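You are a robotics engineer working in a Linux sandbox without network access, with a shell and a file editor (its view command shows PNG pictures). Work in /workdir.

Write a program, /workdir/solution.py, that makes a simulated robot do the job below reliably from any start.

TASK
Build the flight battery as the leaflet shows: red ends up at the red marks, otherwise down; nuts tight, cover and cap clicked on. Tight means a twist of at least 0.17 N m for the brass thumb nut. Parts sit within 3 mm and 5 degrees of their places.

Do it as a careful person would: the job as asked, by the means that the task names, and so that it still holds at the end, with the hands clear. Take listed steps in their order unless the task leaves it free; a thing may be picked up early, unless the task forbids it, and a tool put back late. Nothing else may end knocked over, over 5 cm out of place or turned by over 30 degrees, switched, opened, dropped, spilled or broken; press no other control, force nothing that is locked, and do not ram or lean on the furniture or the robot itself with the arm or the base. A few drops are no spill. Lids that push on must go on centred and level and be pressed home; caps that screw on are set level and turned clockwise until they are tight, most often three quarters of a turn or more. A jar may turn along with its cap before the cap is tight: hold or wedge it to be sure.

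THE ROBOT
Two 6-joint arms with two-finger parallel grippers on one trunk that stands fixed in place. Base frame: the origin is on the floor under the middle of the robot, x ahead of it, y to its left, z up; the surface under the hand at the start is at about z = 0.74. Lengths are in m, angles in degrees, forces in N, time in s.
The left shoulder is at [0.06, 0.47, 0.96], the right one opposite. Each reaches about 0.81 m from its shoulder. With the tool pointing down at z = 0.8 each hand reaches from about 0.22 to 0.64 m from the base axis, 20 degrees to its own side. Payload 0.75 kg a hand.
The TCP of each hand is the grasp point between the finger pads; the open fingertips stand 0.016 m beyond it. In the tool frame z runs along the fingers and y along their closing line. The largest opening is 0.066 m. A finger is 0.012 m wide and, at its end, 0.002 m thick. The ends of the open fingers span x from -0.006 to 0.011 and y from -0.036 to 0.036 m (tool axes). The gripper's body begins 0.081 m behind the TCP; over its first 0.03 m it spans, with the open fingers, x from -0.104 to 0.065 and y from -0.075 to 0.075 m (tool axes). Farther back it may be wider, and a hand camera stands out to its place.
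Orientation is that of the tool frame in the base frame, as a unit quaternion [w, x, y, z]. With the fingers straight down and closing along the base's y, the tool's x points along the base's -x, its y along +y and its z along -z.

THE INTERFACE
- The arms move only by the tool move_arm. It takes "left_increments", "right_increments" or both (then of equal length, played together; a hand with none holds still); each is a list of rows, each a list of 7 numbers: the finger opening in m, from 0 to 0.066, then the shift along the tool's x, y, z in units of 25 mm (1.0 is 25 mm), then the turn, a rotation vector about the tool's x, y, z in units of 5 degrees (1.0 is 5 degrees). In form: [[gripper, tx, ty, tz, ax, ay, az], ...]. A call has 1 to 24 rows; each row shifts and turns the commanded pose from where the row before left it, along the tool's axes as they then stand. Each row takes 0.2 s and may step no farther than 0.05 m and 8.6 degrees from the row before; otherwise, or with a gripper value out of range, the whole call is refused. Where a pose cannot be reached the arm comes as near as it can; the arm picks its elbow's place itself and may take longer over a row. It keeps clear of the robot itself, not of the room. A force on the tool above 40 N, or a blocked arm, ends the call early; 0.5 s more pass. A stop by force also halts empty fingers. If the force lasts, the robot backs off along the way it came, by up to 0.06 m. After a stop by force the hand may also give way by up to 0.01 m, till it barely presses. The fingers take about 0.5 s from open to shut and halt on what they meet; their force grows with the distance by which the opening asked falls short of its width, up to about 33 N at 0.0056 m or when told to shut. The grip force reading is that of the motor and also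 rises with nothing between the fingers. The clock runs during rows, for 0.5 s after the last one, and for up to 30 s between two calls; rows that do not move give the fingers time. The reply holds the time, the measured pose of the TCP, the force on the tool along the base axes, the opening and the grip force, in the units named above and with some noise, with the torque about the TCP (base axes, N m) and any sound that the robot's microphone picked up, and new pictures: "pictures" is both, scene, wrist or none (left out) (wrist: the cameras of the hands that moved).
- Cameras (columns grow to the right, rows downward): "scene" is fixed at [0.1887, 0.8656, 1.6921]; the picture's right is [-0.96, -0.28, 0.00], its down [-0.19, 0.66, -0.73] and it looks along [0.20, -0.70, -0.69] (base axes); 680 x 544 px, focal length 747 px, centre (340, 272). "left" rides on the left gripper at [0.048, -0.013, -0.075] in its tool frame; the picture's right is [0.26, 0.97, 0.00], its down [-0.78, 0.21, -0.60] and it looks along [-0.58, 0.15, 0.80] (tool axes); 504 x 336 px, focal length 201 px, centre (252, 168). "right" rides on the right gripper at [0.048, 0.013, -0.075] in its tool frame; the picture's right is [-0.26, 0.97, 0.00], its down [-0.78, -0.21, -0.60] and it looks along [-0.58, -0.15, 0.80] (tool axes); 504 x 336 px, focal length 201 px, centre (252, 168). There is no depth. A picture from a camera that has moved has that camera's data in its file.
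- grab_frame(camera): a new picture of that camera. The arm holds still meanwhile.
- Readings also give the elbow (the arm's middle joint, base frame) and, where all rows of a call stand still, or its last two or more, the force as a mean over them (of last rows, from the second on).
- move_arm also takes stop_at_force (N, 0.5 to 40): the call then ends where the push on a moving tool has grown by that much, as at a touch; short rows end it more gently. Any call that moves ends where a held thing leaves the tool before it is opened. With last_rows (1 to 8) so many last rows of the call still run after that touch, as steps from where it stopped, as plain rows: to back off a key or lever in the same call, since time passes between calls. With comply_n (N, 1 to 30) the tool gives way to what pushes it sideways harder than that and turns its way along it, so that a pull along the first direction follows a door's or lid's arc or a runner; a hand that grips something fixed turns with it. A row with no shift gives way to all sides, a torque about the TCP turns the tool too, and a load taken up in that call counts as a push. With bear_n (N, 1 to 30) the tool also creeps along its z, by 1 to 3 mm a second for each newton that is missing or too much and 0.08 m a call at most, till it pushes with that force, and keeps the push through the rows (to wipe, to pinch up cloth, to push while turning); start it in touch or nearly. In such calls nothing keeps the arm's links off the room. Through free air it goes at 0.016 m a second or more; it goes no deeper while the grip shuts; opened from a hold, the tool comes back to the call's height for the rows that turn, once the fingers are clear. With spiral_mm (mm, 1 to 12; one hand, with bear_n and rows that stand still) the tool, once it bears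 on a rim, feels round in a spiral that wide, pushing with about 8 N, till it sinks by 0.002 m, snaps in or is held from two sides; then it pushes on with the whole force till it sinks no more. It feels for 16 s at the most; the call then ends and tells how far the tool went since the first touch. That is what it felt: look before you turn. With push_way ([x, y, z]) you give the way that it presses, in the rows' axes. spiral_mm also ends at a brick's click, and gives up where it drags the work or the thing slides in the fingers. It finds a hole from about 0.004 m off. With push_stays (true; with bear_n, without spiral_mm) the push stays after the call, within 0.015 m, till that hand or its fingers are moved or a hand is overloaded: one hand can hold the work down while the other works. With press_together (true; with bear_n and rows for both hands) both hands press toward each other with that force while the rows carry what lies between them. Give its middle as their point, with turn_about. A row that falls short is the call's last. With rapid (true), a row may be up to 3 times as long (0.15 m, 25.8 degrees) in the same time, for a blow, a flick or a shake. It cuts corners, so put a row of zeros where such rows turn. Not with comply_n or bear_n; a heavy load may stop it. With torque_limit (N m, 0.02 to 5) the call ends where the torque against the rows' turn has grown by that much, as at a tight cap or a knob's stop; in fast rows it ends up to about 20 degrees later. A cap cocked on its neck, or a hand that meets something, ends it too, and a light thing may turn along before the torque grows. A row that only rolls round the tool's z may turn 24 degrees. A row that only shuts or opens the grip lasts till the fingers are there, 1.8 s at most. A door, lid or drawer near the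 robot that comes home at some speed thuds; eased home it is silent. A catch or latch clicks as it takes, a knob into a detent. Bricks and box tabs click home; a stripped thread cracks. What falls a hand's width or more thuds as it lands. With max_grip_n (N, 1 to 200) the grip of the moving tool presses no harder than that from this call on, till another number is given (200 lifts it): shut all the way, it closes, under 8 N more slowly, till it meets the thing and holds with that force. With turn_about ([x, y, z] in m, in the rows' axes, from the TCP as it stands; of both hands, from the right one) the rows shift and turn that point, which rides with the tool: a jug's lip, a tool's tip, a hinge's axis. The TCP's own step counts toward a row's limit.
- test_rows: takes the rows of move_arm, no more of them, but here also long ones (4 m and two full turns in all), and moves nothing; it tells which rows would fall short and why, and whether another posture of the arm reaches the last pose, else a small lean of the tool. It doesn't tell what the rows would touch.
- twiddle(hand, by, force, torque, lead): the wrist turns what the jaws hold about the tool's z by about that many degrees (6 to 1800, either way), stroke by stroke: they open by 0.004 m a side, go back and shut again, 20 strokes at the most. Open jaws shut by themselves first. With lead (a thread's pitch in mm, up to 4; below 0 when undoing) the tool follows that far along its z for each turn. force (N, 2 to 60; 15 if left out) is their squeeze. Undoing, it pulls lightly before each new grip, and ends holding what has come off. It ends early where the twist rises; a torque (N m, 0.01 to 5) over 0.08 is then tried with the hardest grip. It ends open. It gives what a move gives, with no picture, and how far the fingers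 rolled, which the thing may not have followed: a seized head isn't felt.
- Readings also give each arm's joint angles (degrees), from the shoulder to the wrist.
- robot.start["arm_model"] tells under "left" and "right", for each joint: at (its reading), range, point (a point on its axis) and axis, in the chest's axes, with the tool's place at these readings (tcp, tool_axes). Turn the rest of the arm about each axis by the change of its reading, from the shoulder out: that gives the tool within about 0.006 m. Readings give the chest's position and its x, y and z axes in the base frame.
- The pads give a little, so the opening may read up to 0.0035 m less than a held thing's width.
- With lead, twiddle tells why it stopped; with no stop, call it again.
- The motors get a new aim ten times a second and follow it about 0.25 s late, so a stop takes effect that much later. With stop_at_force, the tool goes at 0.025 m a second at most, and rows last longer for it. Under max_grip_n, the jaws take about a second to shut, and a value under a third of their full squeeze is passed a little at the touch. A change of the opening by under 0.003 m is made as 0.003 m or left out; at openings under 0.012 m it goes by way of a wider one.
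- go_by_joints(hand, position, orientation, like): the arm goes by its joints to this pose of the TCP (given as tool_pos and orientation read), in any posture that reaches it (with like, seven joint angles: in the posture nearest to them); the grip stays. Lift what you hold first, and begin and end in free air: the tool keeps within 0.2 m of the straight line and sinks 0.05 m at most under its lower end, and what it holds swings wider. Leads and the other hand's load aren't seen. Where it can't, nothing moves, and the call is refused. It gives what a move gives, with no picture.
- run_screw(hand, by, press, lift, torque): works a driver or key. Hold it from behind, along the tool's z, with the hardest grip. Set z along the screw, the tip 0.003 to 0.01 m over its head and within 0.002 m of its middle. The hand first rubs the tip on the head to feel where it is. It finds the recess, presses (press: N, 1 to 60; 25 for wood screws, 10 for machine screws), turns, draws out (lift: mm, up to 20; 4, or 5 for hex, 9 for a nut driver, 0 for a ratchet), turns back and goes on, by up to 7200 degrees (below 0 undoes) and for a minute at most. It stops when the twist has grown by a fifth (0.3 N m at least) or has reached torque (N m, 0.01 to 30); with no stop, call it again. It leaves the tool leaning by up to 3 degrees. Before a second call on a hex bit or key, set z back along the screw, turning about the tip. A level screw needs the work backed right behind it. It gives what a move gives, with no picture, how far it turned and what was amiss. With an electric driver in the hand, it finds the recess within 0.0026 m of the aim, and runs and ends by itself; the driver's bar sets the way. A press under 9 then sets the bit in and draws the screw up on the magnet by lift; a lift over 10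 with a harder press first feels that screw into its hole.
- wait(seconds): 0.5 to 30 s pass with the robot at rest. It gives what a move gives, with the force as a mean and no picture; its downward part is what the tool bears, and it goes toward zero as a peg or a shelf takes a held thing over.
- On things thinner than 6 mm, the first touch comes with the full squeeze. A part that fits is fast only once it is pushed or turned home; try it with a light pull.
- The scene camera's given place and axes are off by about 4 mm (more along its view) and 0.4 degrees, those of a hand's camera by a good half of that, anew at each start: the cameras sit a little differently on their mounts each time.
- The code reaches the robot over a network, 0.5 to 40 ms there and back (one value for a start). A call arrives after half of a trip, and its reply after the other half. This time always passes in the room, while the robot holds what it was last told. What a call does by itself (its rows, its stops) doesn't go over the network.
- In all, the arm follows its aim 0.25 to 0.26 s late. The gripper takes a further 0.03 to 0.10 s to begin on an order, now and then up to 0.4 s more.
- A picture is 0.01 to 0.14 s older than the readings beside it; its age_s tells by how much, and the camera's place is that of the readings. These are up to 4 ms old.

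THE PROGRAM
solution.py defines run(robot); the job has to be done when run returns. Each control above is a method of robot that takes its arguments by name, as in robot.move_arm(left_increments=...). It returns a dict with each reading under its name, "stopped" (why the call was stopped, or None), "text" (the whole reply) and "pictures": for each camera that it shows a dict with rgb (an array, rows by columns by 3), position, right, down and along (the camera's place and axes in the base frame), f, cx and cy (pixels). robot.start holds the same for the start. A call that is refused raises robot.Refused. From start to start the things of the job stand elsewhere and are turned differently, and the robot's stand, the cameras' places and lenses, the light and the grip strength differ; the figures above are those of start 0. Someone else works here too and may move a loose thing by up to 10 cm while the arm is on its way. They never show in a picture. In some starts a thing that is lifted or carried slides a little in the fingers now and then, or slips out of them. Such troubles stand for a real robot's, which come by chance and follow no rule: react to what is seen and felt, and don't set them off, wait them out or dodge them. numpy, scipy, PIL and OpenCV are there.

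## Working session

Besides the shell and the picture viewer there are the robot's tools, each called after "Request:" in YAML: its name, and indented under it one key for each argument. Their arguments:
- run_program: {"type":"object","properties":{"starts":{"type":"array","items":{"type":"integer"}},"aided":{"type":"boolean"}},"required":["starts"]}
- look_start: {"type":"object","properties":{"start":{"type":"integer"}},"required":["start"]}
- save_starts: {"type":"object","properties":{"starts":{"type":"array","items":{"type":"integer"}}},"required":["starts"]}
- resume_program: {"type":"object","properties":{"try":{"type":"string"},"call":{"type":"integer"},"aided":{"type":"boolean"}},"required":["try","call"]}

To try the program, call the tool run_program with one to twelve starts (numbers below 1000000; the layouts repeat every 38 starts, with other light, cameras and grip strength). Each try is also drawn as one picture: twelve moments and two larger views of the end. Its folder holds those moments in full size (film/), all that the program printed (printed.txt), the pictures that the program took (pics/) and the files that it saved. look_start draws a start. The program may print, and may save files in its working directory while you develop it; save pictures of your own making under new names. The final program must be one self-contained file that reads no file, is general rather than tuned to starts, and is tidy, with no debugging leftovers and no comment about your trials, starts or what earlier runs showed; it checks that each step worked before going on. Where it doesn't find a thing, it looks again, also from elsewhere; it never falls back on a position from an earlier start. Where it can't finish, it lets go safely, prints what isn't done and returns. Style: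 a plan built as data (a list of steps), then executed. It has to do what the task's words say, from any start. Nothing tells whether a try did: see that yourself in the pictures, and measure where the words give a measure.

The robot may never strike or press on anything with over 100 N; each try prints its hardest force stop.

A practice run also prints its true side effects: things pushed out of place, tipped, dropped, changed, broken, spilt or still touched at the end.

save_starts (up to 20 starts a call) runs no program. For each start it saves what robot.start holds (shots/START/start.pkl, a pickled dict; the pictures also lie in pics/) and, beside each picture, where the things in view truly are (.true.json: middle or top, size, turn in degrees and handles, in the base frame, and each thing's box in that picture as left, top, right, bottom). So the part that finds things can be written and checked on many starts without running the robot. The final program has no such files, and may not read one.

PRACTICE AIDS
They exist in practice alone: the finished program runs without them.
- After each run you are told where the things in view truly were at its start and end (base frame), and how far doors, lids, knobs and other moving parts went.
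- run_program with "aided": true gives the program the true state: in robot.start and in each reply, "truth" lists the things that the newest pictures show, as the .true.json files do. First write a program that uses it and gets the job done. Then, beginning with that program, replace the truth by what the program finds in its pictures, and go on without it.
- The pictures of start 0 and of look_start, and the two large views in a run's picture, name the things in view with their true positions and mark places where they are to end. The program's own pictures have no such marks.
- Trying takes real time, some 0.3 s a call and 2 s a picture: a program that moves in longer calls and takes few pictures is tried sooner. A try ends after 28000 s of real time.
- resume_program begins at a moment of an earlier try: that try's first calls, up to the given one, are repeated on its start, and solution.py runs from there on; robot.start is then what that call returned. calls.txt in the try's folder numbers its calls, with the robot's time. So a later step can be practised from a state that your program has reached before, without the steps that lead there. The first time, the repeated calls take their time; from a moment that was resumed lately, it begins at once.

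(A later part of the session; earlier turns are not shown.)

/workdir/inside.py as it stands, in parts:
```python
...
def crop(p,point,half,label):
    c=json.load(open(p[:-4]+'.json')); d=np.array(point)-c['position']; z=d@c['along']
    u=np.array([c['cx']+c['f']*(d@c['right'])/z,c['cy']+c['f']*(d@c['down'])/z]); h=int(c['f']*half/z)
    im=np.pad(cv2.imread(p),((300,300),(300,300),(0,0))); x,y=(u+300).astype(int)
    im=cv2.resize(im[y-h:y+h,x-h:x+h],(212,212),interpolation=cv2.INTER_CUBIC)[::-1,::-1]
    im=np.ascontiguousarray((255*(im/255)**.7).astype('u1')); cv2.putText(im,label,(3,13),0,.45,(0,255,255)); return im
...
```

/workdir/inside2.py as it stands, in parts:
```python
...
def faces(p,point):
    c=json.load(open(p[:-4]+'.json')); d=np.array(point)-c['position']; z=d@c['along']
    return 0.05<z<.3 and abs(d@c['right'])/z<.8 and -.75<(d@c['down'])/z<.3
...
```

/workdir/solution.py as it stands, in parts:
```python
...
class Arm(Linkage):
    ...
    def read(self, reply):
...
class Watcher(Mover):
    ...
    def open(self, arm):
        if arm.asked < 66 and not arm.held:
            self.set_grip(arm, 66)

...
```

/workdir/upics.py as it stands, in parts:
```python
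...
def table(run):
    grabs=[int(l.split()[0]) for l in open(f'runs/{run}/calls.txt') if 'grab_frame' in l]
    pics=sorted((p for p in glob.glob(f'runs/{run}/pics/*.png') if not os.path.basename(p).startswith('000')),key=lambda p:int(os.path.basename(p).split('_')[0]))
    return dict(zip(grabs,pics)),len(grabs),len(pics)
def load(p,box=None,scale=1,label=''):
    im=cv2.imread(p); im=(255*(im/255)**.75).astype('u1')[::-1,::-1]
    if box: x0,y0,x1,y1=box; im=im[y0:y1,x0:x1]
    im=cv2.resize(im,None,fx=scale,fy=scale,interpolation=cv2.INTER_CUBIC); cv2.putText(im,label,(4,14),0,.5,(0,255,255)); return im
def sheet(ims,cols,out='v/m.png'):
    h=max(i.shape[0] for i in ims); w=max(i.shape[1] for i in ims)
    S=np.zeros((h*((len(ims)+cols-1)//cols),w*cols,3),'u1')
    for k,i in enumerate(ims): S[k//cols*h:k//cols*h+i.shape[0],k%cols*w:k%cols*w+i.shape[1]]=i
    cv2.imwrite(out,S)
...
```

View /workdir/v/m070b.png

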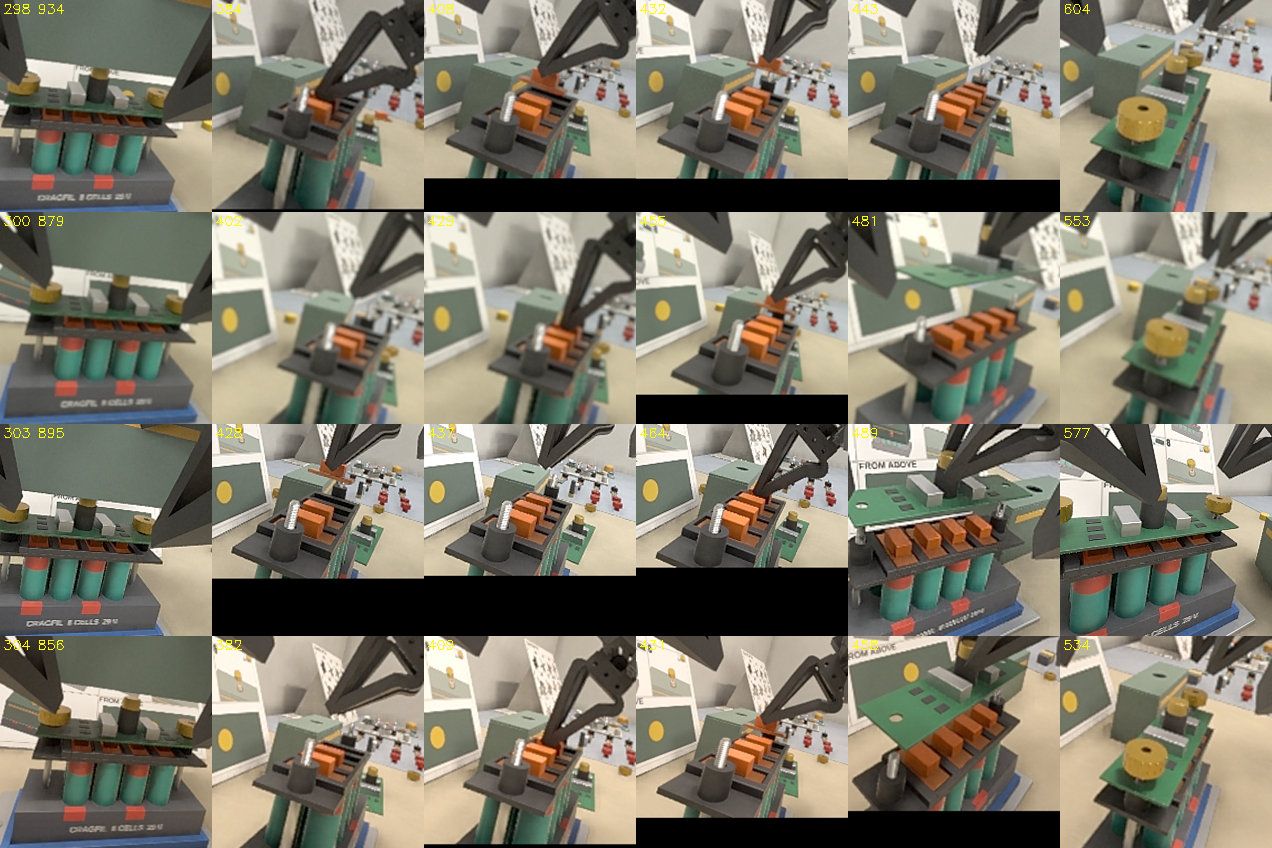

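Request:
run_program:
  starts: [273,277,279,285,286,287,289,290,309,319,321,329]

```text
start 273: the program ran to its end; ended at 1607 s after 919 calls; force stops 0; side effects: none; picture: runs/071_start273/film.png
truly, at the start (base frame, m): round cell middle [0.354, 0.152, 0.781], turned 106.0 degrees; round cell middle [0.402, 0.165, 0.781], turned 106.0 degrees; round cell middle [0.368, 0.104, 0.781], turned 106.0 degrees; round cell middle [0.416, 0.117, 0.781], turned 106.0 degrees; round cell middle [0.381, 0.055, 0.781], turned 106.0 degrees; round cell middle [0.429, 0.069, 0.781], turned 106.0 degrees; round cell middle [0.395, 0.007, 0.781], turned 106.0 degrees; round cell middle [0.443, 0.021, 0.781], turned 106.0 degrees; link frame middle [0.639, 0.176, 0.748], turned -100.0 degrees; copper link middle [0.424, -0.154, 0.746], turned -119.0 degrees; copper link middle [0.372, -0.206, 0.746], turned -78.0 degrees; copper link middle [0.426, -0.282, 0.746], turned -99.0 degrees; copper link middle [0.431, -0.334, 0.746], turned -96.0 degrees; balance board middle [0.548, -0.242, 0.756], turned -87.0 degrees; brass thumb nut middle [0.509, -0.406, 0.747], turned -96.0 degrees; brass thumb nut middle [0.584, -0.38, 0.747], turned -106.0 degrees
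truly, at the end (base frame, m): battery cover middle [0.575, -0.03, 0.822], turned -90.0 degrees; connector cap middle [0.575, -0.03, 0.869], turned -95.0 degrees; thumb nut middle [0.47, -0.478, 0.749], turned -90.0 degrees; thumb nut middle [0.47, -0.535, 0.749], turned -90.0 degrees; thumb nut middle [0.528, -0.478, 0.749], turned -90.0 degrees; cell holder middle [0.399, 0.086, 0.751], turned -74.0 degrees; thumb nut middle [0.528, -0.535, 0.749], turned -90.0 degrees; stub aerial middle [0.59, -0.475, 0.761], turned -90.0 degrees; nose camera middle [0.587, -0.535, 0.752], turned -90.0 degrees; motor arm middle [0.47, -0.641, 0.754], turned -90.0 degrees; small battery middle [0.655, -0.505, 0.753], turned -90.0 degrees; scrap tray middle [0.655, 0.525, 0.754], turned -90.0 degrees; battery base middle [0.575, -0.03, 0.799], turned -90.0 degrees; motor arm middle [0.528, -0.641, 0.754], turned -90.0 degrees

start 277: the program ran to its end; ended at 1700 s after 953 calls; force stops 0; side effects: none; picture: runs/071_start277/film.png
truly, at the start (base frame, m): round cell middle [0.394, 0.271, 0.781], turned 88.0 degrees; round cell middle [0.444, 0.269, 0.781], turned 88.0 degrees; round cell middle [0.392, 0.221, 0.781], turned 88.0 degrees; round cell middle [0.442, 0.219, 0.781], turned 88.0 degrees; round cell middle [0.39, 0.171, 0.781], turned 88.0 degrees; round cell middle [0.44, 0.169, 0.781], turned 88.0 degrees; round cell middle [0.389, 0.121, 0.781], turned 88.0 degrees; round cell middle [0.439, 0.119, 0.781], turned 88.0 degrees; link frame middle [0.591, 0.26, 0.748], turned -121.0 degrees; copper link middle [0.433, -0.123, 0.746], turned -124.0 degrees; copper link middle [0.457, -0.229, 0.746], turned -56.0 degrees; copper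 link middle [0.367, -0.247, 0.746], turned -107.0 degrees; copper link middle [0.41, -0.294, 0.746], turned -79.0 degrees; balance board middle [0.566, -0.264, 0.756], turned -90.0 degrees; brass thumb nut middle [0.427, -0.34, 0.747], turned -87.0 degrees; brass thumb nut middle [0.735, -0.342, 0.747], turned -102.0 degrees
truly, at the end (base frame, m): battery cover middle [0.575, -0.031, 0.822], turned -90.0 degrees; connector cap middle [0.575, -0.03, 0.87], turned -19.0 degrees; cell holder middle [0.416, 0.195, 0.751], turned -92.0 degrees; thumb nut middle [0.47, -0.478, 0.749], turned -90.0 degrees; thumb nut middle [0.528, -0.478, 0.749], turned -90.0 degrees; thumb nut middle [0.47, -0.535, 0.749], turned -90.0 degrees; thumb nut middle [0.528, -0.535, 0.749], turned -90.0 degrees; stub aerial middle [0.59, -0.475, 0.761], turned -90.0 degrees; nose camera middle [0.586, -0.535, 0.752], turned -90.0 degrees; motor arm middle [0.47, -0.642, 0.754], turned -90.0 degrees; small battery middle [0.655, -0.505, 0.753], turned -90.0 degrees; battery base middle [0.575, -0.031, 0.799], turned -90.0 degrees; scrap tray middle [0.655, 0.525, 0.754], turned -90.0 degrees; motor arm middle [0.528, -0.642, 0.754], turned -90.0 degrees

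start 279: the program ran to its end; ended at 1609 s after 921 calls; force stops 0; side effects: none; picture: runs/071_start279/film.png
truly, at the start (base frame, m): round cell middle [0.445, 0.246, 0.781], turned 86.0 degrees; round cell middle [0.495, 0.242, 0.781], turned 86.0 degrees; round cell middle [0.441, 0.196, 0.781], turned 86.0 degrees; round cell middle [0.491, 0.192, 0.781], turned 86.0 degrees; round cell middle [0.437, 0.146, 0.781], turned 86.0 degrees; round cell middle [0.487, 0.143, 0.781], turned 86.0 degrees; round cell middle [0.433, 0.097, 0.781], turned 86.0 degrees; round cell middle [0.483, 0.093, 0.781], turned 86.0 degrees; link frame middle [0.599, 0.272, 0.748], turned -56.0 degrees; copper link middle [0.427, -0.125, 0.746], turned -75.0 degrees; copper link middle [0.365, -0.153, 0.746], turned -85.0 degrees; copper link middle [0.387, -0.219, 0.746], turned -59.0 degrees; copper link middle [0.48, -0.332, 0.746], turned -103.0 degrees; balance board middle [0.569, -0.265, 0.756], turned -94.0 degrees; brass thumb nut middle [0.676, -0.311, 0.747], turned -60.0 degrees; brass thumb nut middle [0.491, -0.402, 0.747], turned -120.0 degrees
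truly, at the end (base frame, m): battery cover middle [0.574, -0.03, 0.822], turned -90.0 degrees; connector cap middle [0.575, -0.031, 0.87], turned -12.0 degrees; thumb nut middle [0.47, -0.478, 0.749], turned -90.0 degrees; cell holder middle [0.464, 0.169, 0.751], turned -94.0 degrees; thumb nut middle [0.528, -0.478, 0.749], turned -90.0 degrees; thumb nut middle [0.47, -0.535, 0.749], turned -90.0 degrees; thumb nut middle [0.528, -0.535, 0.749], turned -90.0 degrees; stub aerial middle [0.59, -0.475, 0.761], turned -90.0 degrees; nose camera middle [0.586, -0.535, 0.752], turned -90.0 degrees; motor arm middle [0.47, -0.642, 0.754], turned -90.0 degrees; small battery middle [0.655, -0.505, 0.753], turned -90.0 degrees; scrap tray middle [0.655, 0.525, 0.754], turned -90.0 degrees; battery base middle [0.574, -0.03, 0.799], turned -90.0 degrees

start 285: the program ran to its end; ended at 1672 s after 976 calls; force stops 0; side effects: none; picture: runs/071_start285/film.png
truly, at the start (base frame, m): round cell middle [0.428, 0.281, 0.781], turned 68.0 degrees; round cell middle [0.474, 0.262, 0.781], turned 68.0 degrees; round cell middle [0.409, 0.235, 0.781], turned 68.0 degrees; round cell middle [0.455, 0.216, 0.781], turned 68.0 degrees; round cell middle [0.39, 0.189, 0.781], turned 68.0 degrees; round cell middle [0.436, 0.17, 0.781], turned 68.0 degrees; round cell middle [0.371, 0.142, 0.781], turned 68.0 degrees; round cell middle [0.417, 0.123, 0.781], turned 68.0 degrees; link frame middle [0.591, 0.203, 0.748], turned -118.0 degrees; copper link middle [0.43, -0.068, 0.746], turned -115.0 degrees; copper link middle [0.468, -0.157, 0.746], turned -95.0 degrees; copper link middle [0.378, -0.209, 0.746], turned -103.0 degrees;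 copper link middle [0.365, -0.292, 0.746], turned -71.0 degrees; balance board middle [0.557, -0.244, 0.756], turned -91.0 degrees; brass thumb nut middle [0.498, -0.388, 0.747], turned -64.0 degrees; brass thumb nut middle [0.717, -0.292, 0.747], turned -53.0 degrees
truly, at the end (base frame, m): battery cover middle [0.575, -0.031, 0.822], turned -90.0 degrees; connector cap middle [0.576, -0.03, 0.87], turned 66.0 degrees; cell holder middle [0.423, 0.202, 0.751], turned -112.0 degrees; thumb nut middle [0.47, -0.478, 0.749], turned -90.0 degrees; thumb nut middle [0.528, -0.478, 0.749], turned -90.0 degrees; thumb nut middle [0.47, -0.535, 0.749], turned -90.0 degrees; thumb nut middle [0.528, -0.535, 0.749], turned -90.0 degrees; stub aerial middle [0.59, -0.475, 0.761], turned -90.0 degrees; nose camera middle [0.586, -0.535, 0.752], turned -90.0 degrees; motor arm middle [0.47, -0.642, 0.754], turned -90.0 degrees; small battery middle [0.655, -0.505, 0.753], turned -90.0 degrees; battery base middle [0.575, -0.031, 0.799], turned -90.0 degrees; scrap tray middle [0.655, 0.525, 0.754], turned -90.0 degrees

start 286: the program ran to its end; ended at 1586 s after 923 calls; force stops 0; side effects: none; picture: runs/071_start286/film.png
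truly, at the start (base frame, m): round cell middle [0.527, 0.294, 0.781], turned 95.0 degrees; round cell middle [0.577, 0.298, 0.781], turned 95.0 degrees; round cell middle [0.531, 0.244, 0.781], turned 95.0 degrees; round cell middle [0.581, 0.249, 0.781], turned 95.0 degrees; round cell middle [0.536, 0.194, 0.781], turned 95.0 degrees; round cell middle [0.586, 0.199, 0.781], turned 95.0 degrees; round cell middle [0.541, 0.144, 0.781], turned 95.0 degrees; round cell middle [0.591, 0.149, 0.781], turned 95.0 degrees; link frame middle [0.659, 0.22, 0.748], turned -89.0 degrees; copper link middle [0.417, -0.116, 0.746], turned -94.0 degrees; copper link middle [0.474, -0.216, 0.746], turned -86.0 degrees; copper link middle [0.396, -0.279, 0.746], turned -65.0 degrees; copper link middle [0.483, -0.365, 0.746], turned -62.0 degrees; balance board middle [0.546, -0.268, 0.756], turned -88.0 degrees; brass thumb nut middle [0.521, -0.416, 0.747], turned -119.0 degrees; brass thumb nut middle [0.617, -0.363, 0.747], turned -94.0 degrees
truly, at the end (base frame, m): battery cover middle [0.574, -0.031, 0.822], turned -89.0 degrees; connector cap middle [0.575, -0.03, 0.869], turned -66.0 degrees; thumb nut middle [0.47, -0.478, 0.749], turned -90.0 degrees; thumb nut middle [0.528, -0.478, 0.749], turned -90.0 degrees; thumb nut middle [0.47, -0.535, 0.749], turned -90.0 degrees; cell holder middle [0.559, 0.221, 0.751], turned -85.0 degrees; thumb nut middle [0.528, -0.535, 0.749], turned -90.0 degrees; stub aerial middle [0.59, -0.475, 0.761], turned -90.0 degrees; nose camera middle [0.586, -0.535, 0.752], turned -90.0 degrees; motor arm middle [0.47, -0.642, 0.754], turned -90.0 degrees; small battery middle [0.655, -0.505, 0.753], turned -90.0 degrees; scrap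 tray middle [0.655, 0.525, 0.754], turned -90.0 degrees; battery base middle [0.574, -0.031, 0.799], turned -90.0 degrees

start 287: the program ran to its end; ended at 1681 s after 962 calls; force stops 0; side effects: none; picture: runs/071_start287/film.png
truly, at the start (base frame, m): round cell middle [0.423, 0.307, 0.781], turned 86.0 degrees; round cell middle [0.473, 0.303, 0.781], turned 86.0 degrees; round cell middle [0.419, 0.257, 0.781], turned 86.0 degrees; round cell middle [0.469, 0.253, 0.781], turned 86.0 degrees; round cell middle [0.415, 0.207, 0.781], turned 86.0 degrees; round cell middle [0.465, 0.203, 0.781], turned 86.0 degrees; round cell middle [0.412, 0.157, 0.781], turned 86.0 degrees; round cell middle [0.462, 0.153, 0.781], turned 86.0 degrees; link frame middle [0.652, 0.244, 0.748], turned -97.0 degrees; copper link middle [0.39, -0.164, 0.746], turned -55.0 degrees; copper link middle [0.49, -0.16, 0.746], turned -81.0 degrees; copper link middle [0.415, -0.265, 0.746], turned -111.0 degrees; copper link middle [0.431, -0.214, 0.746], turned -108.0 degrees; balance board middle [0.554, -0.234, 0.756], turned -92.0 degrees; brass thumb nut middle [0.536, -0.342, 0.747], turned -123.0 degrees; brass thumb nut middle [0.545, -0.404, 0.747], turned -96.0 degrees
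truly, at the end (base frame, m): battery cover middle [0.575, -0.03, 0.822], turned -90.0 degrees; connector cap middle [0.575, -0.03, 0.87], turned 4.0 degrees; cell holder middle [0.442, 0.23, 0.751], turned -94.0 degrees; thumb nut middle [0.47, -0.478, 0.749], turned -90.0 degrees; thumb nut middle [0.528, -0.478, 0.749], turned -90.0 degrees; thumb nut middle [0.47, -0.535, 0.749], turned -90.0 degrees; thumb nut middle [0.528, -0.535, 0.749], turned -90.0 degrees; stub aerial middle [0.59, -0.475, 0.761], turned -90.0 degrees; nose camera middle [0.586, -0.535, 0.752], turned -90.0 degrees; motor arm middle [0.47, -0.642, 0.754], turned -90.0 degrees; small battery middle [0.655, -0.505, 0.753], turned -90.0 degrees; battery base middle [0.575, -0.03, 0.799], turned -90.0 degrees; scrap tray middle [0.655, 0.525, 0.754], turned -90.0 degrees
balance board: the board slipped out of the fingers

start 289: the program ran to its end; ended at 1696 s after 953 calls; force stops 0; side effects: none; picture: runs/071_start289/film.png
truly, at the start (base frame, m): round cell middle [0.435, 0.289, 0.781], turned 109.0 degrees; round cell middle [0.482, 0.306, 0.781], turned 109.0 degrees; round cell middle [0.451, 0.242, 0.781], turned 109.0 degrees; round cell middle [0.499, 0.258, 0.781], turned 109.0 degrees; round cell middle [0.468, 0.195, 0.781], turned 109.0 degrees; round cell middle [0.515, 0.211, 0.781], turned 109.0 degrees; round cell middle [0.484, 0.147, 0.781], turned 109.0 degrees; round cell middle [0.531, 0.164, 0.781], turned 109.0 degrees; link frame middle [0.644, 0.196, 0.748], turned -104.0 degrees; copper link middle [0.384, -0.112, 0.746], turned -72.0 degrees; copper link middle [0.453, -0.111, 0.746], turned -71.0 degrees; copper link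 middle [0.417, -0.186, 0.746], turned -77.0 degrees; copper link middle [0.439, -0.231, 0.746], turned -73.0 degrees; balance board middle [0.559, -0.254, 0.756], turned -85.0 degrees; brass thumb nut middle [0.468, -0.391, 0.747], turned -69.0 degrees; brass thumb nut middle [0.744, -0.251, 0.747], turned -72.0 degrees
truly, at the end (base frame, m): battery cover middle [0.575, -0.03, 0.822], turned -90.0 degrees; connector cap middle [0.576, -0.03, 0.87], turned -62.0 degrees; cell holder middle [0.483, 0.227, 0.751], turned -71.0 degrees; thumb nut middle [0.47, -0.478, 0.749], turned -90.0 degrees; thumb nut middle [0.528, -0.478, 0.749], turned -90.0 degrees; thumb nut middle [0.47, -0.535, 0.749], turned -90.0 degrees; thumb nut middle [0.528, -0.535, 0.749], turned -90.0 degrees; stub aerial middle [0.59, -0.475, 0.761], turned -90.0 degrees; nose camera middle [0.587, -0.535, 0.752], turned -90.0 degrees; motor arm middle [0.47, -0.641, 0.754], turned -90.0 degrees; small battery middle [0.655, -0.505, 0.753], turned -90.0 degrees; battery base middle [0.575, -0.03, 0.799], turned -90.0 degrees; scrap tray middle [0.655, 0.525, 0.754], turned -90.0 degrees; motor arm middle [0.528, -0.641, 0.754], turned -90.0 degrees

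start 290: the program ran to its end; ended at 1610 s after 932 calls; force stops 0; side effects: none; picture: runs/071_start290/film.png
truly, at the start (base frame, m): round cell middle [0.413, 0.251, 0.781], turned 101.0 degrees; round cell middle [0.462, 0.261, 0.781], turned 101.0 degrees; round cell middle [0.422, 0.202, 0.781], turned 101.0 degrees; round cell middle [0.471, 0.212, 0.781], turned 101.0 degrees; round cell middle [0.432, 0.153, 0.781], turned 101.0 degrees; round cell middle [0.481, 0.163, 0.781], turned 101.0 degrees; round cell middle [0.442, 0.104, 0.781], turned 101.0 degrees; round cell middle [0.491, 0.114, 0.781], turned 101.0 degrees; link frame middle [0.605, 0.258, 0.748], turned -73.0 degrees; copper link middle [0.461, -0.173, 0.746], turned -101.0 degrees; copper link middle [0.416, -0.22, 0.746], turned -103.0 degrees; copper link middle [0.481, -0.275, 0.746], turned -78.0 degrees; copper link middle [0.394, -0.33, 0.746], turned -98.0 degrees; balance board middle [0.557, -0.265, 0.756], turned -90.0 degrees; brass thumb nut middle [0.554, -0.377, 0.747], turned -66.0 degrees; brass thumb nut middle [0.627, -0.403, 0.747], turned -89.0 degrees
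truly, at the end (base frame, m): battery cover middle [0.575, -0.031, 0.822], turned -90.0 degrees; connector cap middle [0.575, -0.03, 0.87], turned -47.0 degrees; cell holder middle [0.452, 0.182, 0.751], turned -79.0 degrees; thumb nut middle [0.47, -0.478, 0.749], turned -90.0 degrees; thumb nut middle [0.528, -0.478, 0.749], turned -90.0 degrees; thumb nut middle [0.47, -0.535, 0.749], turned -90.0 degrees; thumb nut middle [0.528, -0.535, 0.749], turned -90.0 degrees; stub aerial middle [0.59, -0.475, 0.761], turned -90.0 degrees; nose camera middle [0.586, -0.535, 0.752], turned -90.0 degrees; motor arm middle [0.47, -0.642, 0.754], turned -90.0 degrees; small battery middle [0.655, -0.505, 0.753], turned -90.0 degrees; battery base middle [0.575, -0.031, 0.799], turned -90.0 degrees; scrap tray middle [0.655, 0.525, 0.754], turned -90.0 degrees; motor arm middle [0.528, -0.642, 0.754], turned -90.0 degrees
copper link 4: the link is not where it was

start 309: the program ran to its end; ended at 1602 s after 913 calls; force stops 0; side effects: none; picture: runs/071_start309/film.png
truly, at the start (base frame, m): round cell middle [0.514, 0.331, 0.781], turned 73.0 degrees; round cell middle [0.562, 0.317, 0.781], turned 73.0 degrees; round cell middle [0.499, 0.283, 0.781], turned 73.0 degrees; round cell middle [0.547, 0.269, 0.781], turned 73.0 degrees; round cell middle [0.485, 0.236, 0.781], turned 73.0 degrees; round cell middle [0.533, 0.221, 0.781], turned 73.0 degrees; round cell middle [0.471, 0.188, 0.781], turned 73.0 degrees; round cell middle [0.519, 0.173, 0.781], turned 73.0 degrees; link frame middle [0.665, 0.218, 0.748], turned -90.0 degrees; copper link middle [0.432, -0.147, 0.746], turned -69.0 degrees; copper link middle [0.445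, -0.233, 0.746], turned -93.0 degrees; copper link middle [0.382, -0.285, 0.746], turned -115.0 degrees; copper link middle [0.352, -0.226, 0.746], turned -88.0 degrees; balance board middle [0.552, -0.264, 0.756], turned -93.0 degrees; brass thumb nut middle [0.429, -0.375, 0.747], turned -96.0 degrees; brass thumb nut middle [0.493, -0.382, 0.747], turned -108.0 degrees
truly, at the end (base frame, m): battery cover middle [0.576, -0.03, 0.822], turned -90.0 degrees; connector cap middle [0.576, -0.03, 0.87], turned -103.0 degrees; thumb nut middle [0.47, -0.478, 0.749], turned -90.0 degrees; cell holder middle [0.516, 0.252, 0.751], turned -107.0 degrees; thumb nut middle [0.528, -0.478, 0.749], turned -90.0 degrees; thumb nut middle [0.47, -0.535, 0.749], turned -90.0 degrees; thumb nut middle [0.528, -0.535, 0.749], turned -90.0 degrees; stub aerial middle [0.59, -0.475, 0.761], turned -90.0 degrees; nose camera middle [0.586, -0.535, 0.752], turned -90.0 degrees; motor arm middle [0.47, -0.642, 0.754], turned -90.0 degrees; small battery middle [0.655, -0.505, 0.753], turned -90.0 degrees; battery base middle [0.576, -0.03, 0.799], turned -90.0 degrees; scrap tray middle [0.655, 0.525, 0.754], turned -90.0 degrees

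start 319: the program ran to its end; ended at 1699 s after 935 calls; force stops 0; side effects: none; picture: runs/071_start319/film.png
truly, at the start (base frame, m): round cell middle [0.367, 0.235, 0.781], turned 99.0 degrees; round cell middle [0.417, 0.243, 0.781], turned 99.0 degrees; round cell middle [0.375, 0.186, 0.781], turned 99.0 degrees; round cell middle [0.424, 0.193, 0.781], turned 99.0 degrees; round cell middle [0.383, 0.136, 0.781], turned 99.0 degrees; round cell middle [0.432, 0.144, 0.781], turned 99.0 degrees; round cell middle [0.39, 0.087, 0.781], turned 99.0 degrees; round cell middle [0.439, 0.094, 0.781], turned 99.0 degrees; link frame middle [0.584, 0.258, 0.748], turned -124.0 degrees; copper link middle [0.472, -0.097, 0.746], turned -68.0 degrees; copper link middle [0.42, -0.183, 0.746], turned -68.0 degrees; copper link middle [0.343, -0.179, 0.746], turned -60.0 degrees; copper link middle [0.389, -0.262, 0.746], turned -116.0 degrees; balance board middle [0.55, -0.251, 0.756], turned -95.0 degrees; brass thumb nut middle [0.567, -0.419, 0.747], turned -104.0 degrees; brass thumb nut middle [0.547, -0.366, 0.747], turned -91.0 degrees
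truly, at the end (base frame, m): battery cover middle [0.574, -0.03, 0.822], turned -90.0 degrees; connector cap middle [0.575, -0.03, 0.87], turned -135.0 degrees; cell holder middle [0.403, 0.165, 0.751], turned -81.0 degrees; thumb nut middle [0.47, -0.478, 0.749], turned -90.0 degrees; thumb nut middle [0.528, -0.478, 0.749], turned -90.0 degrees; thumb nut middle [0.47, -0.535, 0.749], turned -90.0 degrees; thumb nut middle [0.528, -0.535, 0.749], turned -90.0 degrees; stub aerial middle [0.59, -0.475, 0.761], turned -90.0 degrees; nose camera middle [0.587, -0.535, 0.752], turned -90.0 degrees; motor arm middle [0.47, -0.641, 0.754], turned -90.0 degrees; small battery middle [0.655, -0.505, 0.753], turned -90.0 degrees; battery base middle [0.574, -0.03, 0.799], turned -90.0 degrees; scrap tray middle [0.655, 0.525, 0.754], turned -90.0 degrees
right thumb nut: the nut is not where it was

start 321: the program ran to its end; ended at 1664 s after 938 calls; force stops 0; side effects: none; picture: runs/071_start321/film.png
truly, at the start (base frame, m): round cell middle [0.426, 0.24, 0.781], turned 55.0 degrees; round cell middle [0.467, 0.211, 0.781], turned 55.0 degrees; round cell middle [0.397, 0.199, 0.781], turned 55.0 degrees; round cell middle [0.438, 0.17, 0.781], turned 55.0 degrees; round cell middle [0.368, 0.158, 0.781], turned 55.0 degrees; round cell middle [0.409, 0.129, 0.781], turned 55.0 degrees; round cell middle [0.339, 0.117, 0.781], turned 55.0 degrees; round cell middle [0.38, 0.088, 0.781], turned 55.0 degrees; link frame middle [0.641, 0.194, 0.748], turned -99.0 degrees; copper link middle [0.419, -0.091, 0.746], turned -65.0 degrees; copper link middle [0.363, -0.165, 0.746], turned -114.0 degrees; copper link middle [0.421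, -0.29, 0.746], turned -86.0 degrees; copper link middle [0.48, -0.312, 0.746], turned -51.0 degrees; balance board middle [0.558, -0.254, 0.756], turned -98.0 degrees; brass thumb nut middle [0.542, -0.367, 0.747], turned -118.0 degrees; brass thumb nut middle [0.562, -0.412, 0.747], turned -90.0 degrees
truly, at the end (base frame, m): battery cover middle [0.574, -0.03, 0.822], turned -90.0 degrees; connector cap middle [0.575, -0.03, 0.87], turned -34.0 degrees; cell holder middle [0.403, 0.164, 0.751], turned -125.0 degrees; thumb nut middle [0.47, -0.478, 0.749], turned -90.0 degrees; thumb nut middle [0.47, -0.535, 0.749], turned -90.0 degrees; thumb nut middle [0.528, -0.478, 0.749], turned -90.0 degrees; thumb nut middle [0.528, -0.535, 0.749], turned -90.0 degrees; stub aerial middle [0.59, -0.475, 0.761], turned -90.0 degrees; nose camera middle [0.586, -0.535, 0.752], turned -90.0 degrees; motor arm middle [0.47, -0.642, 0.754], turned -90.0 degrees; small battery middle [0.655, -0.505, 0.753], turned -90.0 degrees; battery base middle [0.574, -0.03, 0.799], turned -90.0 degrees; scrap tray middle [0.655, 0.525, 0.754], turned -90.0 degrees

start 329: the program ran to its end; ended at 1656 s after 925 calls; force stops 0; side effects: none; picture: runs/071_start329/film.png
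truly, at the start (base frame, m): round cell middle [0.368, 0.225, 0.781], turned 95.0 degrees; round cell middle [0.417, 0.229, 0.781], turned 95.0 degrees; round cell middle [0.371, 0.175, 0.781], turned 95.0 degrees; round cell middle [0.421, 0.179, 0.781], turned 95.0 degrees; round cell middle [0.375, 0.125, 0.781], turned 95.0 degrees; round cell middle [0.425, 0.129, 0.781], turned 95.0 degrees; round cell middle [0.379, 0.076, 0.781], turned 95.0 degrees; round cell middle [0.429, 0.079, 0.781], turned 95.0 degrees; link frame middle [0.627, 0.252, 0.748], turned -124.0 degrees; copper link middle [0.371, -0.09, 0.746], turned -114.0 degrees; copper link middle [0.41, -0.233, 0.746], turned -102.0 degrees; copper link middle [0.466, -0.173, 0.746], turned -113.0 degrees; copper link middle [0.359, -0.294, 0.746], turned -116.0 degrees; balance board middle [0.56, -0.245, 0.756], turned -90.0 degrees; brass thumb nut middle [0.539, -0.398, 0.747], turned -84.0 degrees; brass thumb nut middle [0.7, -0.27, 0.747], turned -58.0 degrees
truly, at the end (base frame, m): battery cover middle [0.575, -0.03, 0.822], turned -90.0 degrees; connector cap middle [0.575, -0.03, 0.869], turned -103.0 degrees; cell holder middle [0.398, 0.152, 0.751], turned -85.0 degrees; thumb nut middle [0.47, -0.478, 0.749], turned -90.0 degrees; thumb nut middle [0.528, -0.478, 0.749], turned -90.0 degrees; thumb nut middle [0.47, -0.535, 0.749], turned -90.0 degrees; thumb nut middle [0.528, -0.535, 0.749], turned -90.0 degrees; stub aerial middle [0.59, -0.475, 0.761], turned -90.0 degrees; nose camera middle [0.586, -0.535, 0.752], turned -90.0 degrees; motor arm middle [0.47, -0.642, 0.754], turned -90.0 degrees; small battery middle [0.655, -0.505, 0.753], turned -90.0 degrees; scrap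 tray middle [0.655, 0.525, 0.754], turned -90.0 degrees; battery base middle [0.575, -0.03, 0.799], turned -90.0 degrees; motor arm middle [0.528, -0.642, 0.754], turned -90.0 degrees
```

```bash
cd /workdir; cmp solution.py v/final_070.py; cat > inside3.py <<'EOF'
"""The pack just before the cover comes down, and the frame just before the board does (unaided tries)."""
import sys,json,itertools,numpy as np,cv2
from upics import table,sheet
exec(open('inside2.py').read().split('ims=[]\nfor run')[0].split('from upics import table,sheet\n',1)[1])
ims=[]
for run in sys.argv[1:]:
    T,_,_=table(run); ns=sorted(T); side={n:T[n].split('_')[-1][:-4] for n in ns}
    paired={n for n in ns if (n+1 in T and side[n+1]!=side[n]) or (n-1 in T and side[n-1]!=side[n])}
    pos={n:json.load(open(T[n][:-4]+'.json'))['position'] for n in ns}
    groups=[list(g) for k,g in itertools.groupby([n for n in ns if n>min(paired)],key=lambda n:n in paired) if not k]
    def low(g,s): return len([n for n in g if side[n]==s])>=3 and min(pos[n][2] for n in g if side[n]==s)<.875
    frame=[g for g in groups if low(g,'left')][7]; rights=[g for g in groups if g[0]>frame[-1] and low(g,'right')]
    def before(n,s): return max(m for m in paired if m<n and side[m]==s and faces(T[m],(.575,-.03,.81)))
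    long=max(groups,key=len)
    after=[n for n in ns if n>long[-1] and side[n]=='left' and faces(T[n],(.575,-.03,.82))]
    ims+=[crop(T[before(frame[0],'right')],(.575,-.03,.797),.075,run[9:]+' cells'),crop(T[before(rights[4][0],'left')],(.575,-.03,.82),.075,'links'),crop(T[after[0]],(.575,-.03,.83),.095,'nuts')]
sheet(ims,6)
EOF
python3 inside3.py $(cd runs; ls -d 071_start*) && cp v/m.png v/m071.png; head -30 solution.py; tail -22 solution.py; grep -n -i "open(\|pickle\|truth\|# dev\|\.note(\|trial[s ]\|start [0-9]\|earlier run" solution.py | head
```

```text
"""Builds the flight battery of the leaflet: cells, link frame, links, balance board, thumb nuts, cover and cap.

The hand cameras find every part by fitting a model of its edges to their pictures. The same fits
correct the arms' readings, and while one hand places a part the other one watches from the side.
The job itself is the list PLAN near the end. Lengths are in millimetres.
"""
import collections
import contextlib
import copy
import functools
import itertools

import cv2
import numpy as np
from scipy.spatial import ConvexHull
from scipy.spatial.transform import Rotation

rad, deg, norm = np.radians, np.degrees, np.linalg.norm
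X, Y, Z = np.eye(3)
TABLE, TABLE_SIDE = 740.0, 400.0


# ---------------------------------------------------------------- poses (mm)

def turn(vector):
    return Rotation.from_rotvec(vector).as_matrix()


def turn_of(matrix):
    return Rotation.from_matrix(matrix).as_rotvec()

def execute(builder, plan):
    """Does the steps in their order, each with a few attempts. Gives those that are left undone."""
    for k, step in enumerate(plan):
        for _ in range(6):
            try:
                builder.recover()
                step.skill(builder, *step[2:])
                break
            except (Trouble, builder.robot.Refused) as trouble:
                print(f"{step.name}: {trouble}")
        else:
            return plan[k:]
    return []


def run(robot):
    builder = Builder(robot)
    undone = execute(builder, PLAN)
    if undone:
        builder.give_up()
        print("Not done: " + ", ".join(step.name for step in undone))
504:        """How well the picture shows each edge at the given pixels (edges by trials by 2), 0 to 1."""
549:            trials = np.vstack([best, best[np.arange(count) % len(best)] + jumps])
550:            pixels = edges.pixel[:, None] + (flow @ trials.T).transpose(0, 2, 1)
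551:            score = self.response(edges, pixels, blur).mean(0) - 0.004 * (trials ** 2).sum(1)
552:            best, limit = trials[np.argsort(-score)[:5]], blur / 3
1204:        self.open(arm)
1311:                self.open(arm)
1317:    def open(self, arm):
1396:        self.open(observer)
```

View /workdir/v/m071.png

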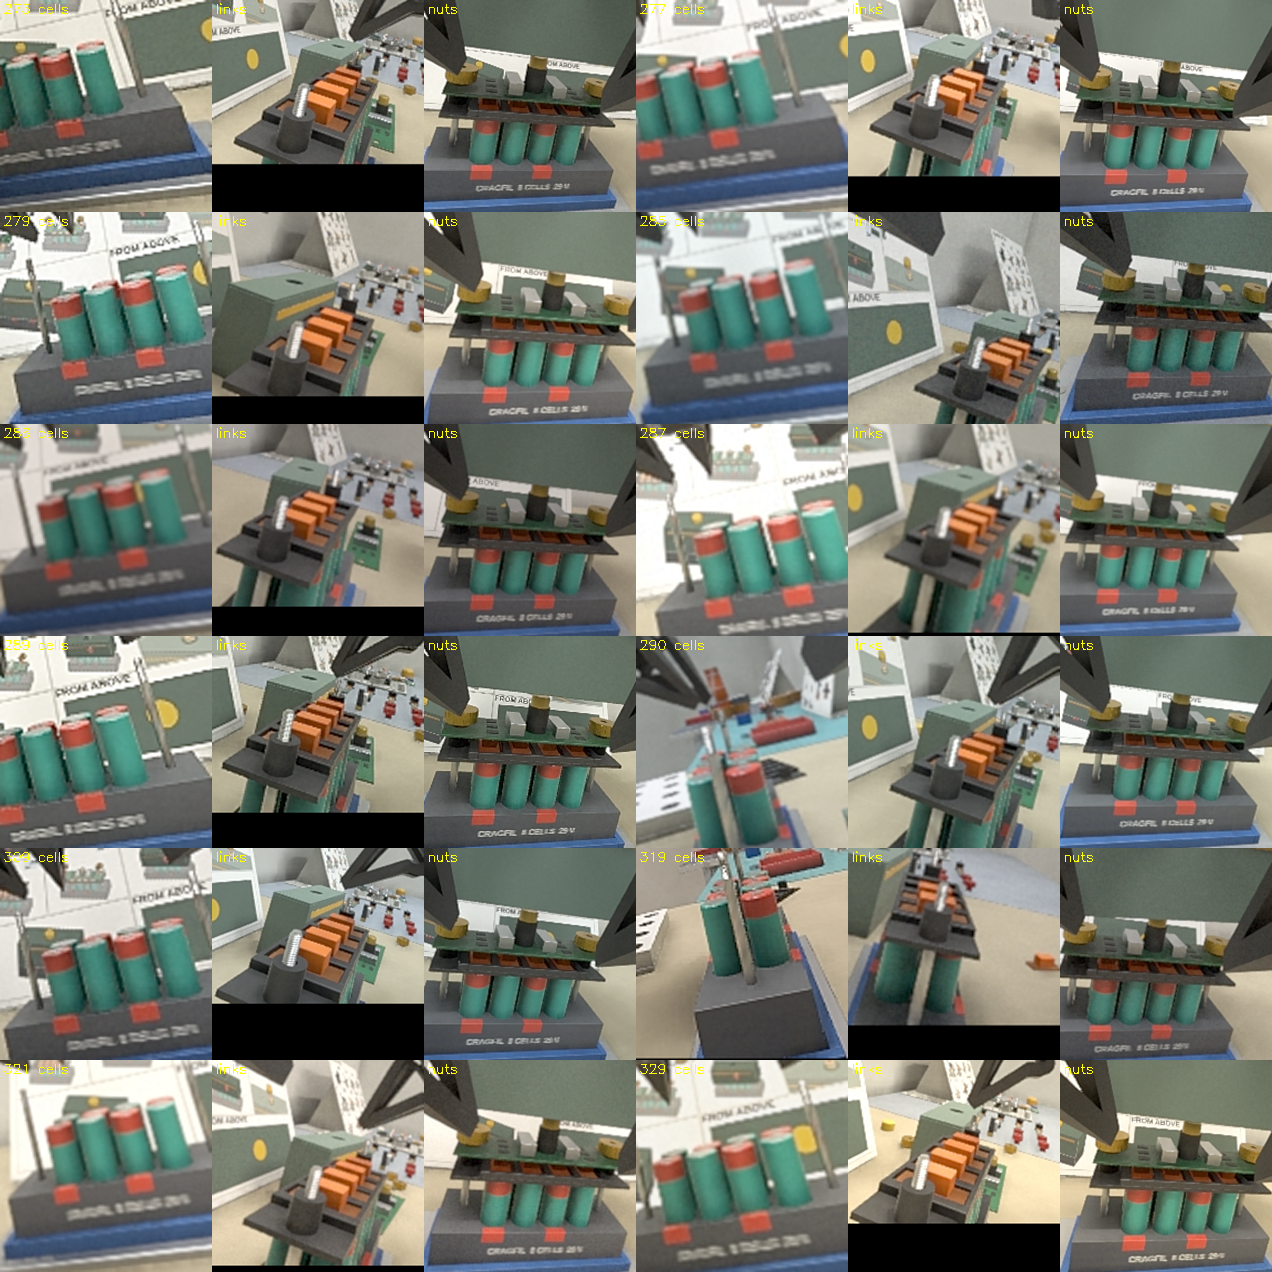

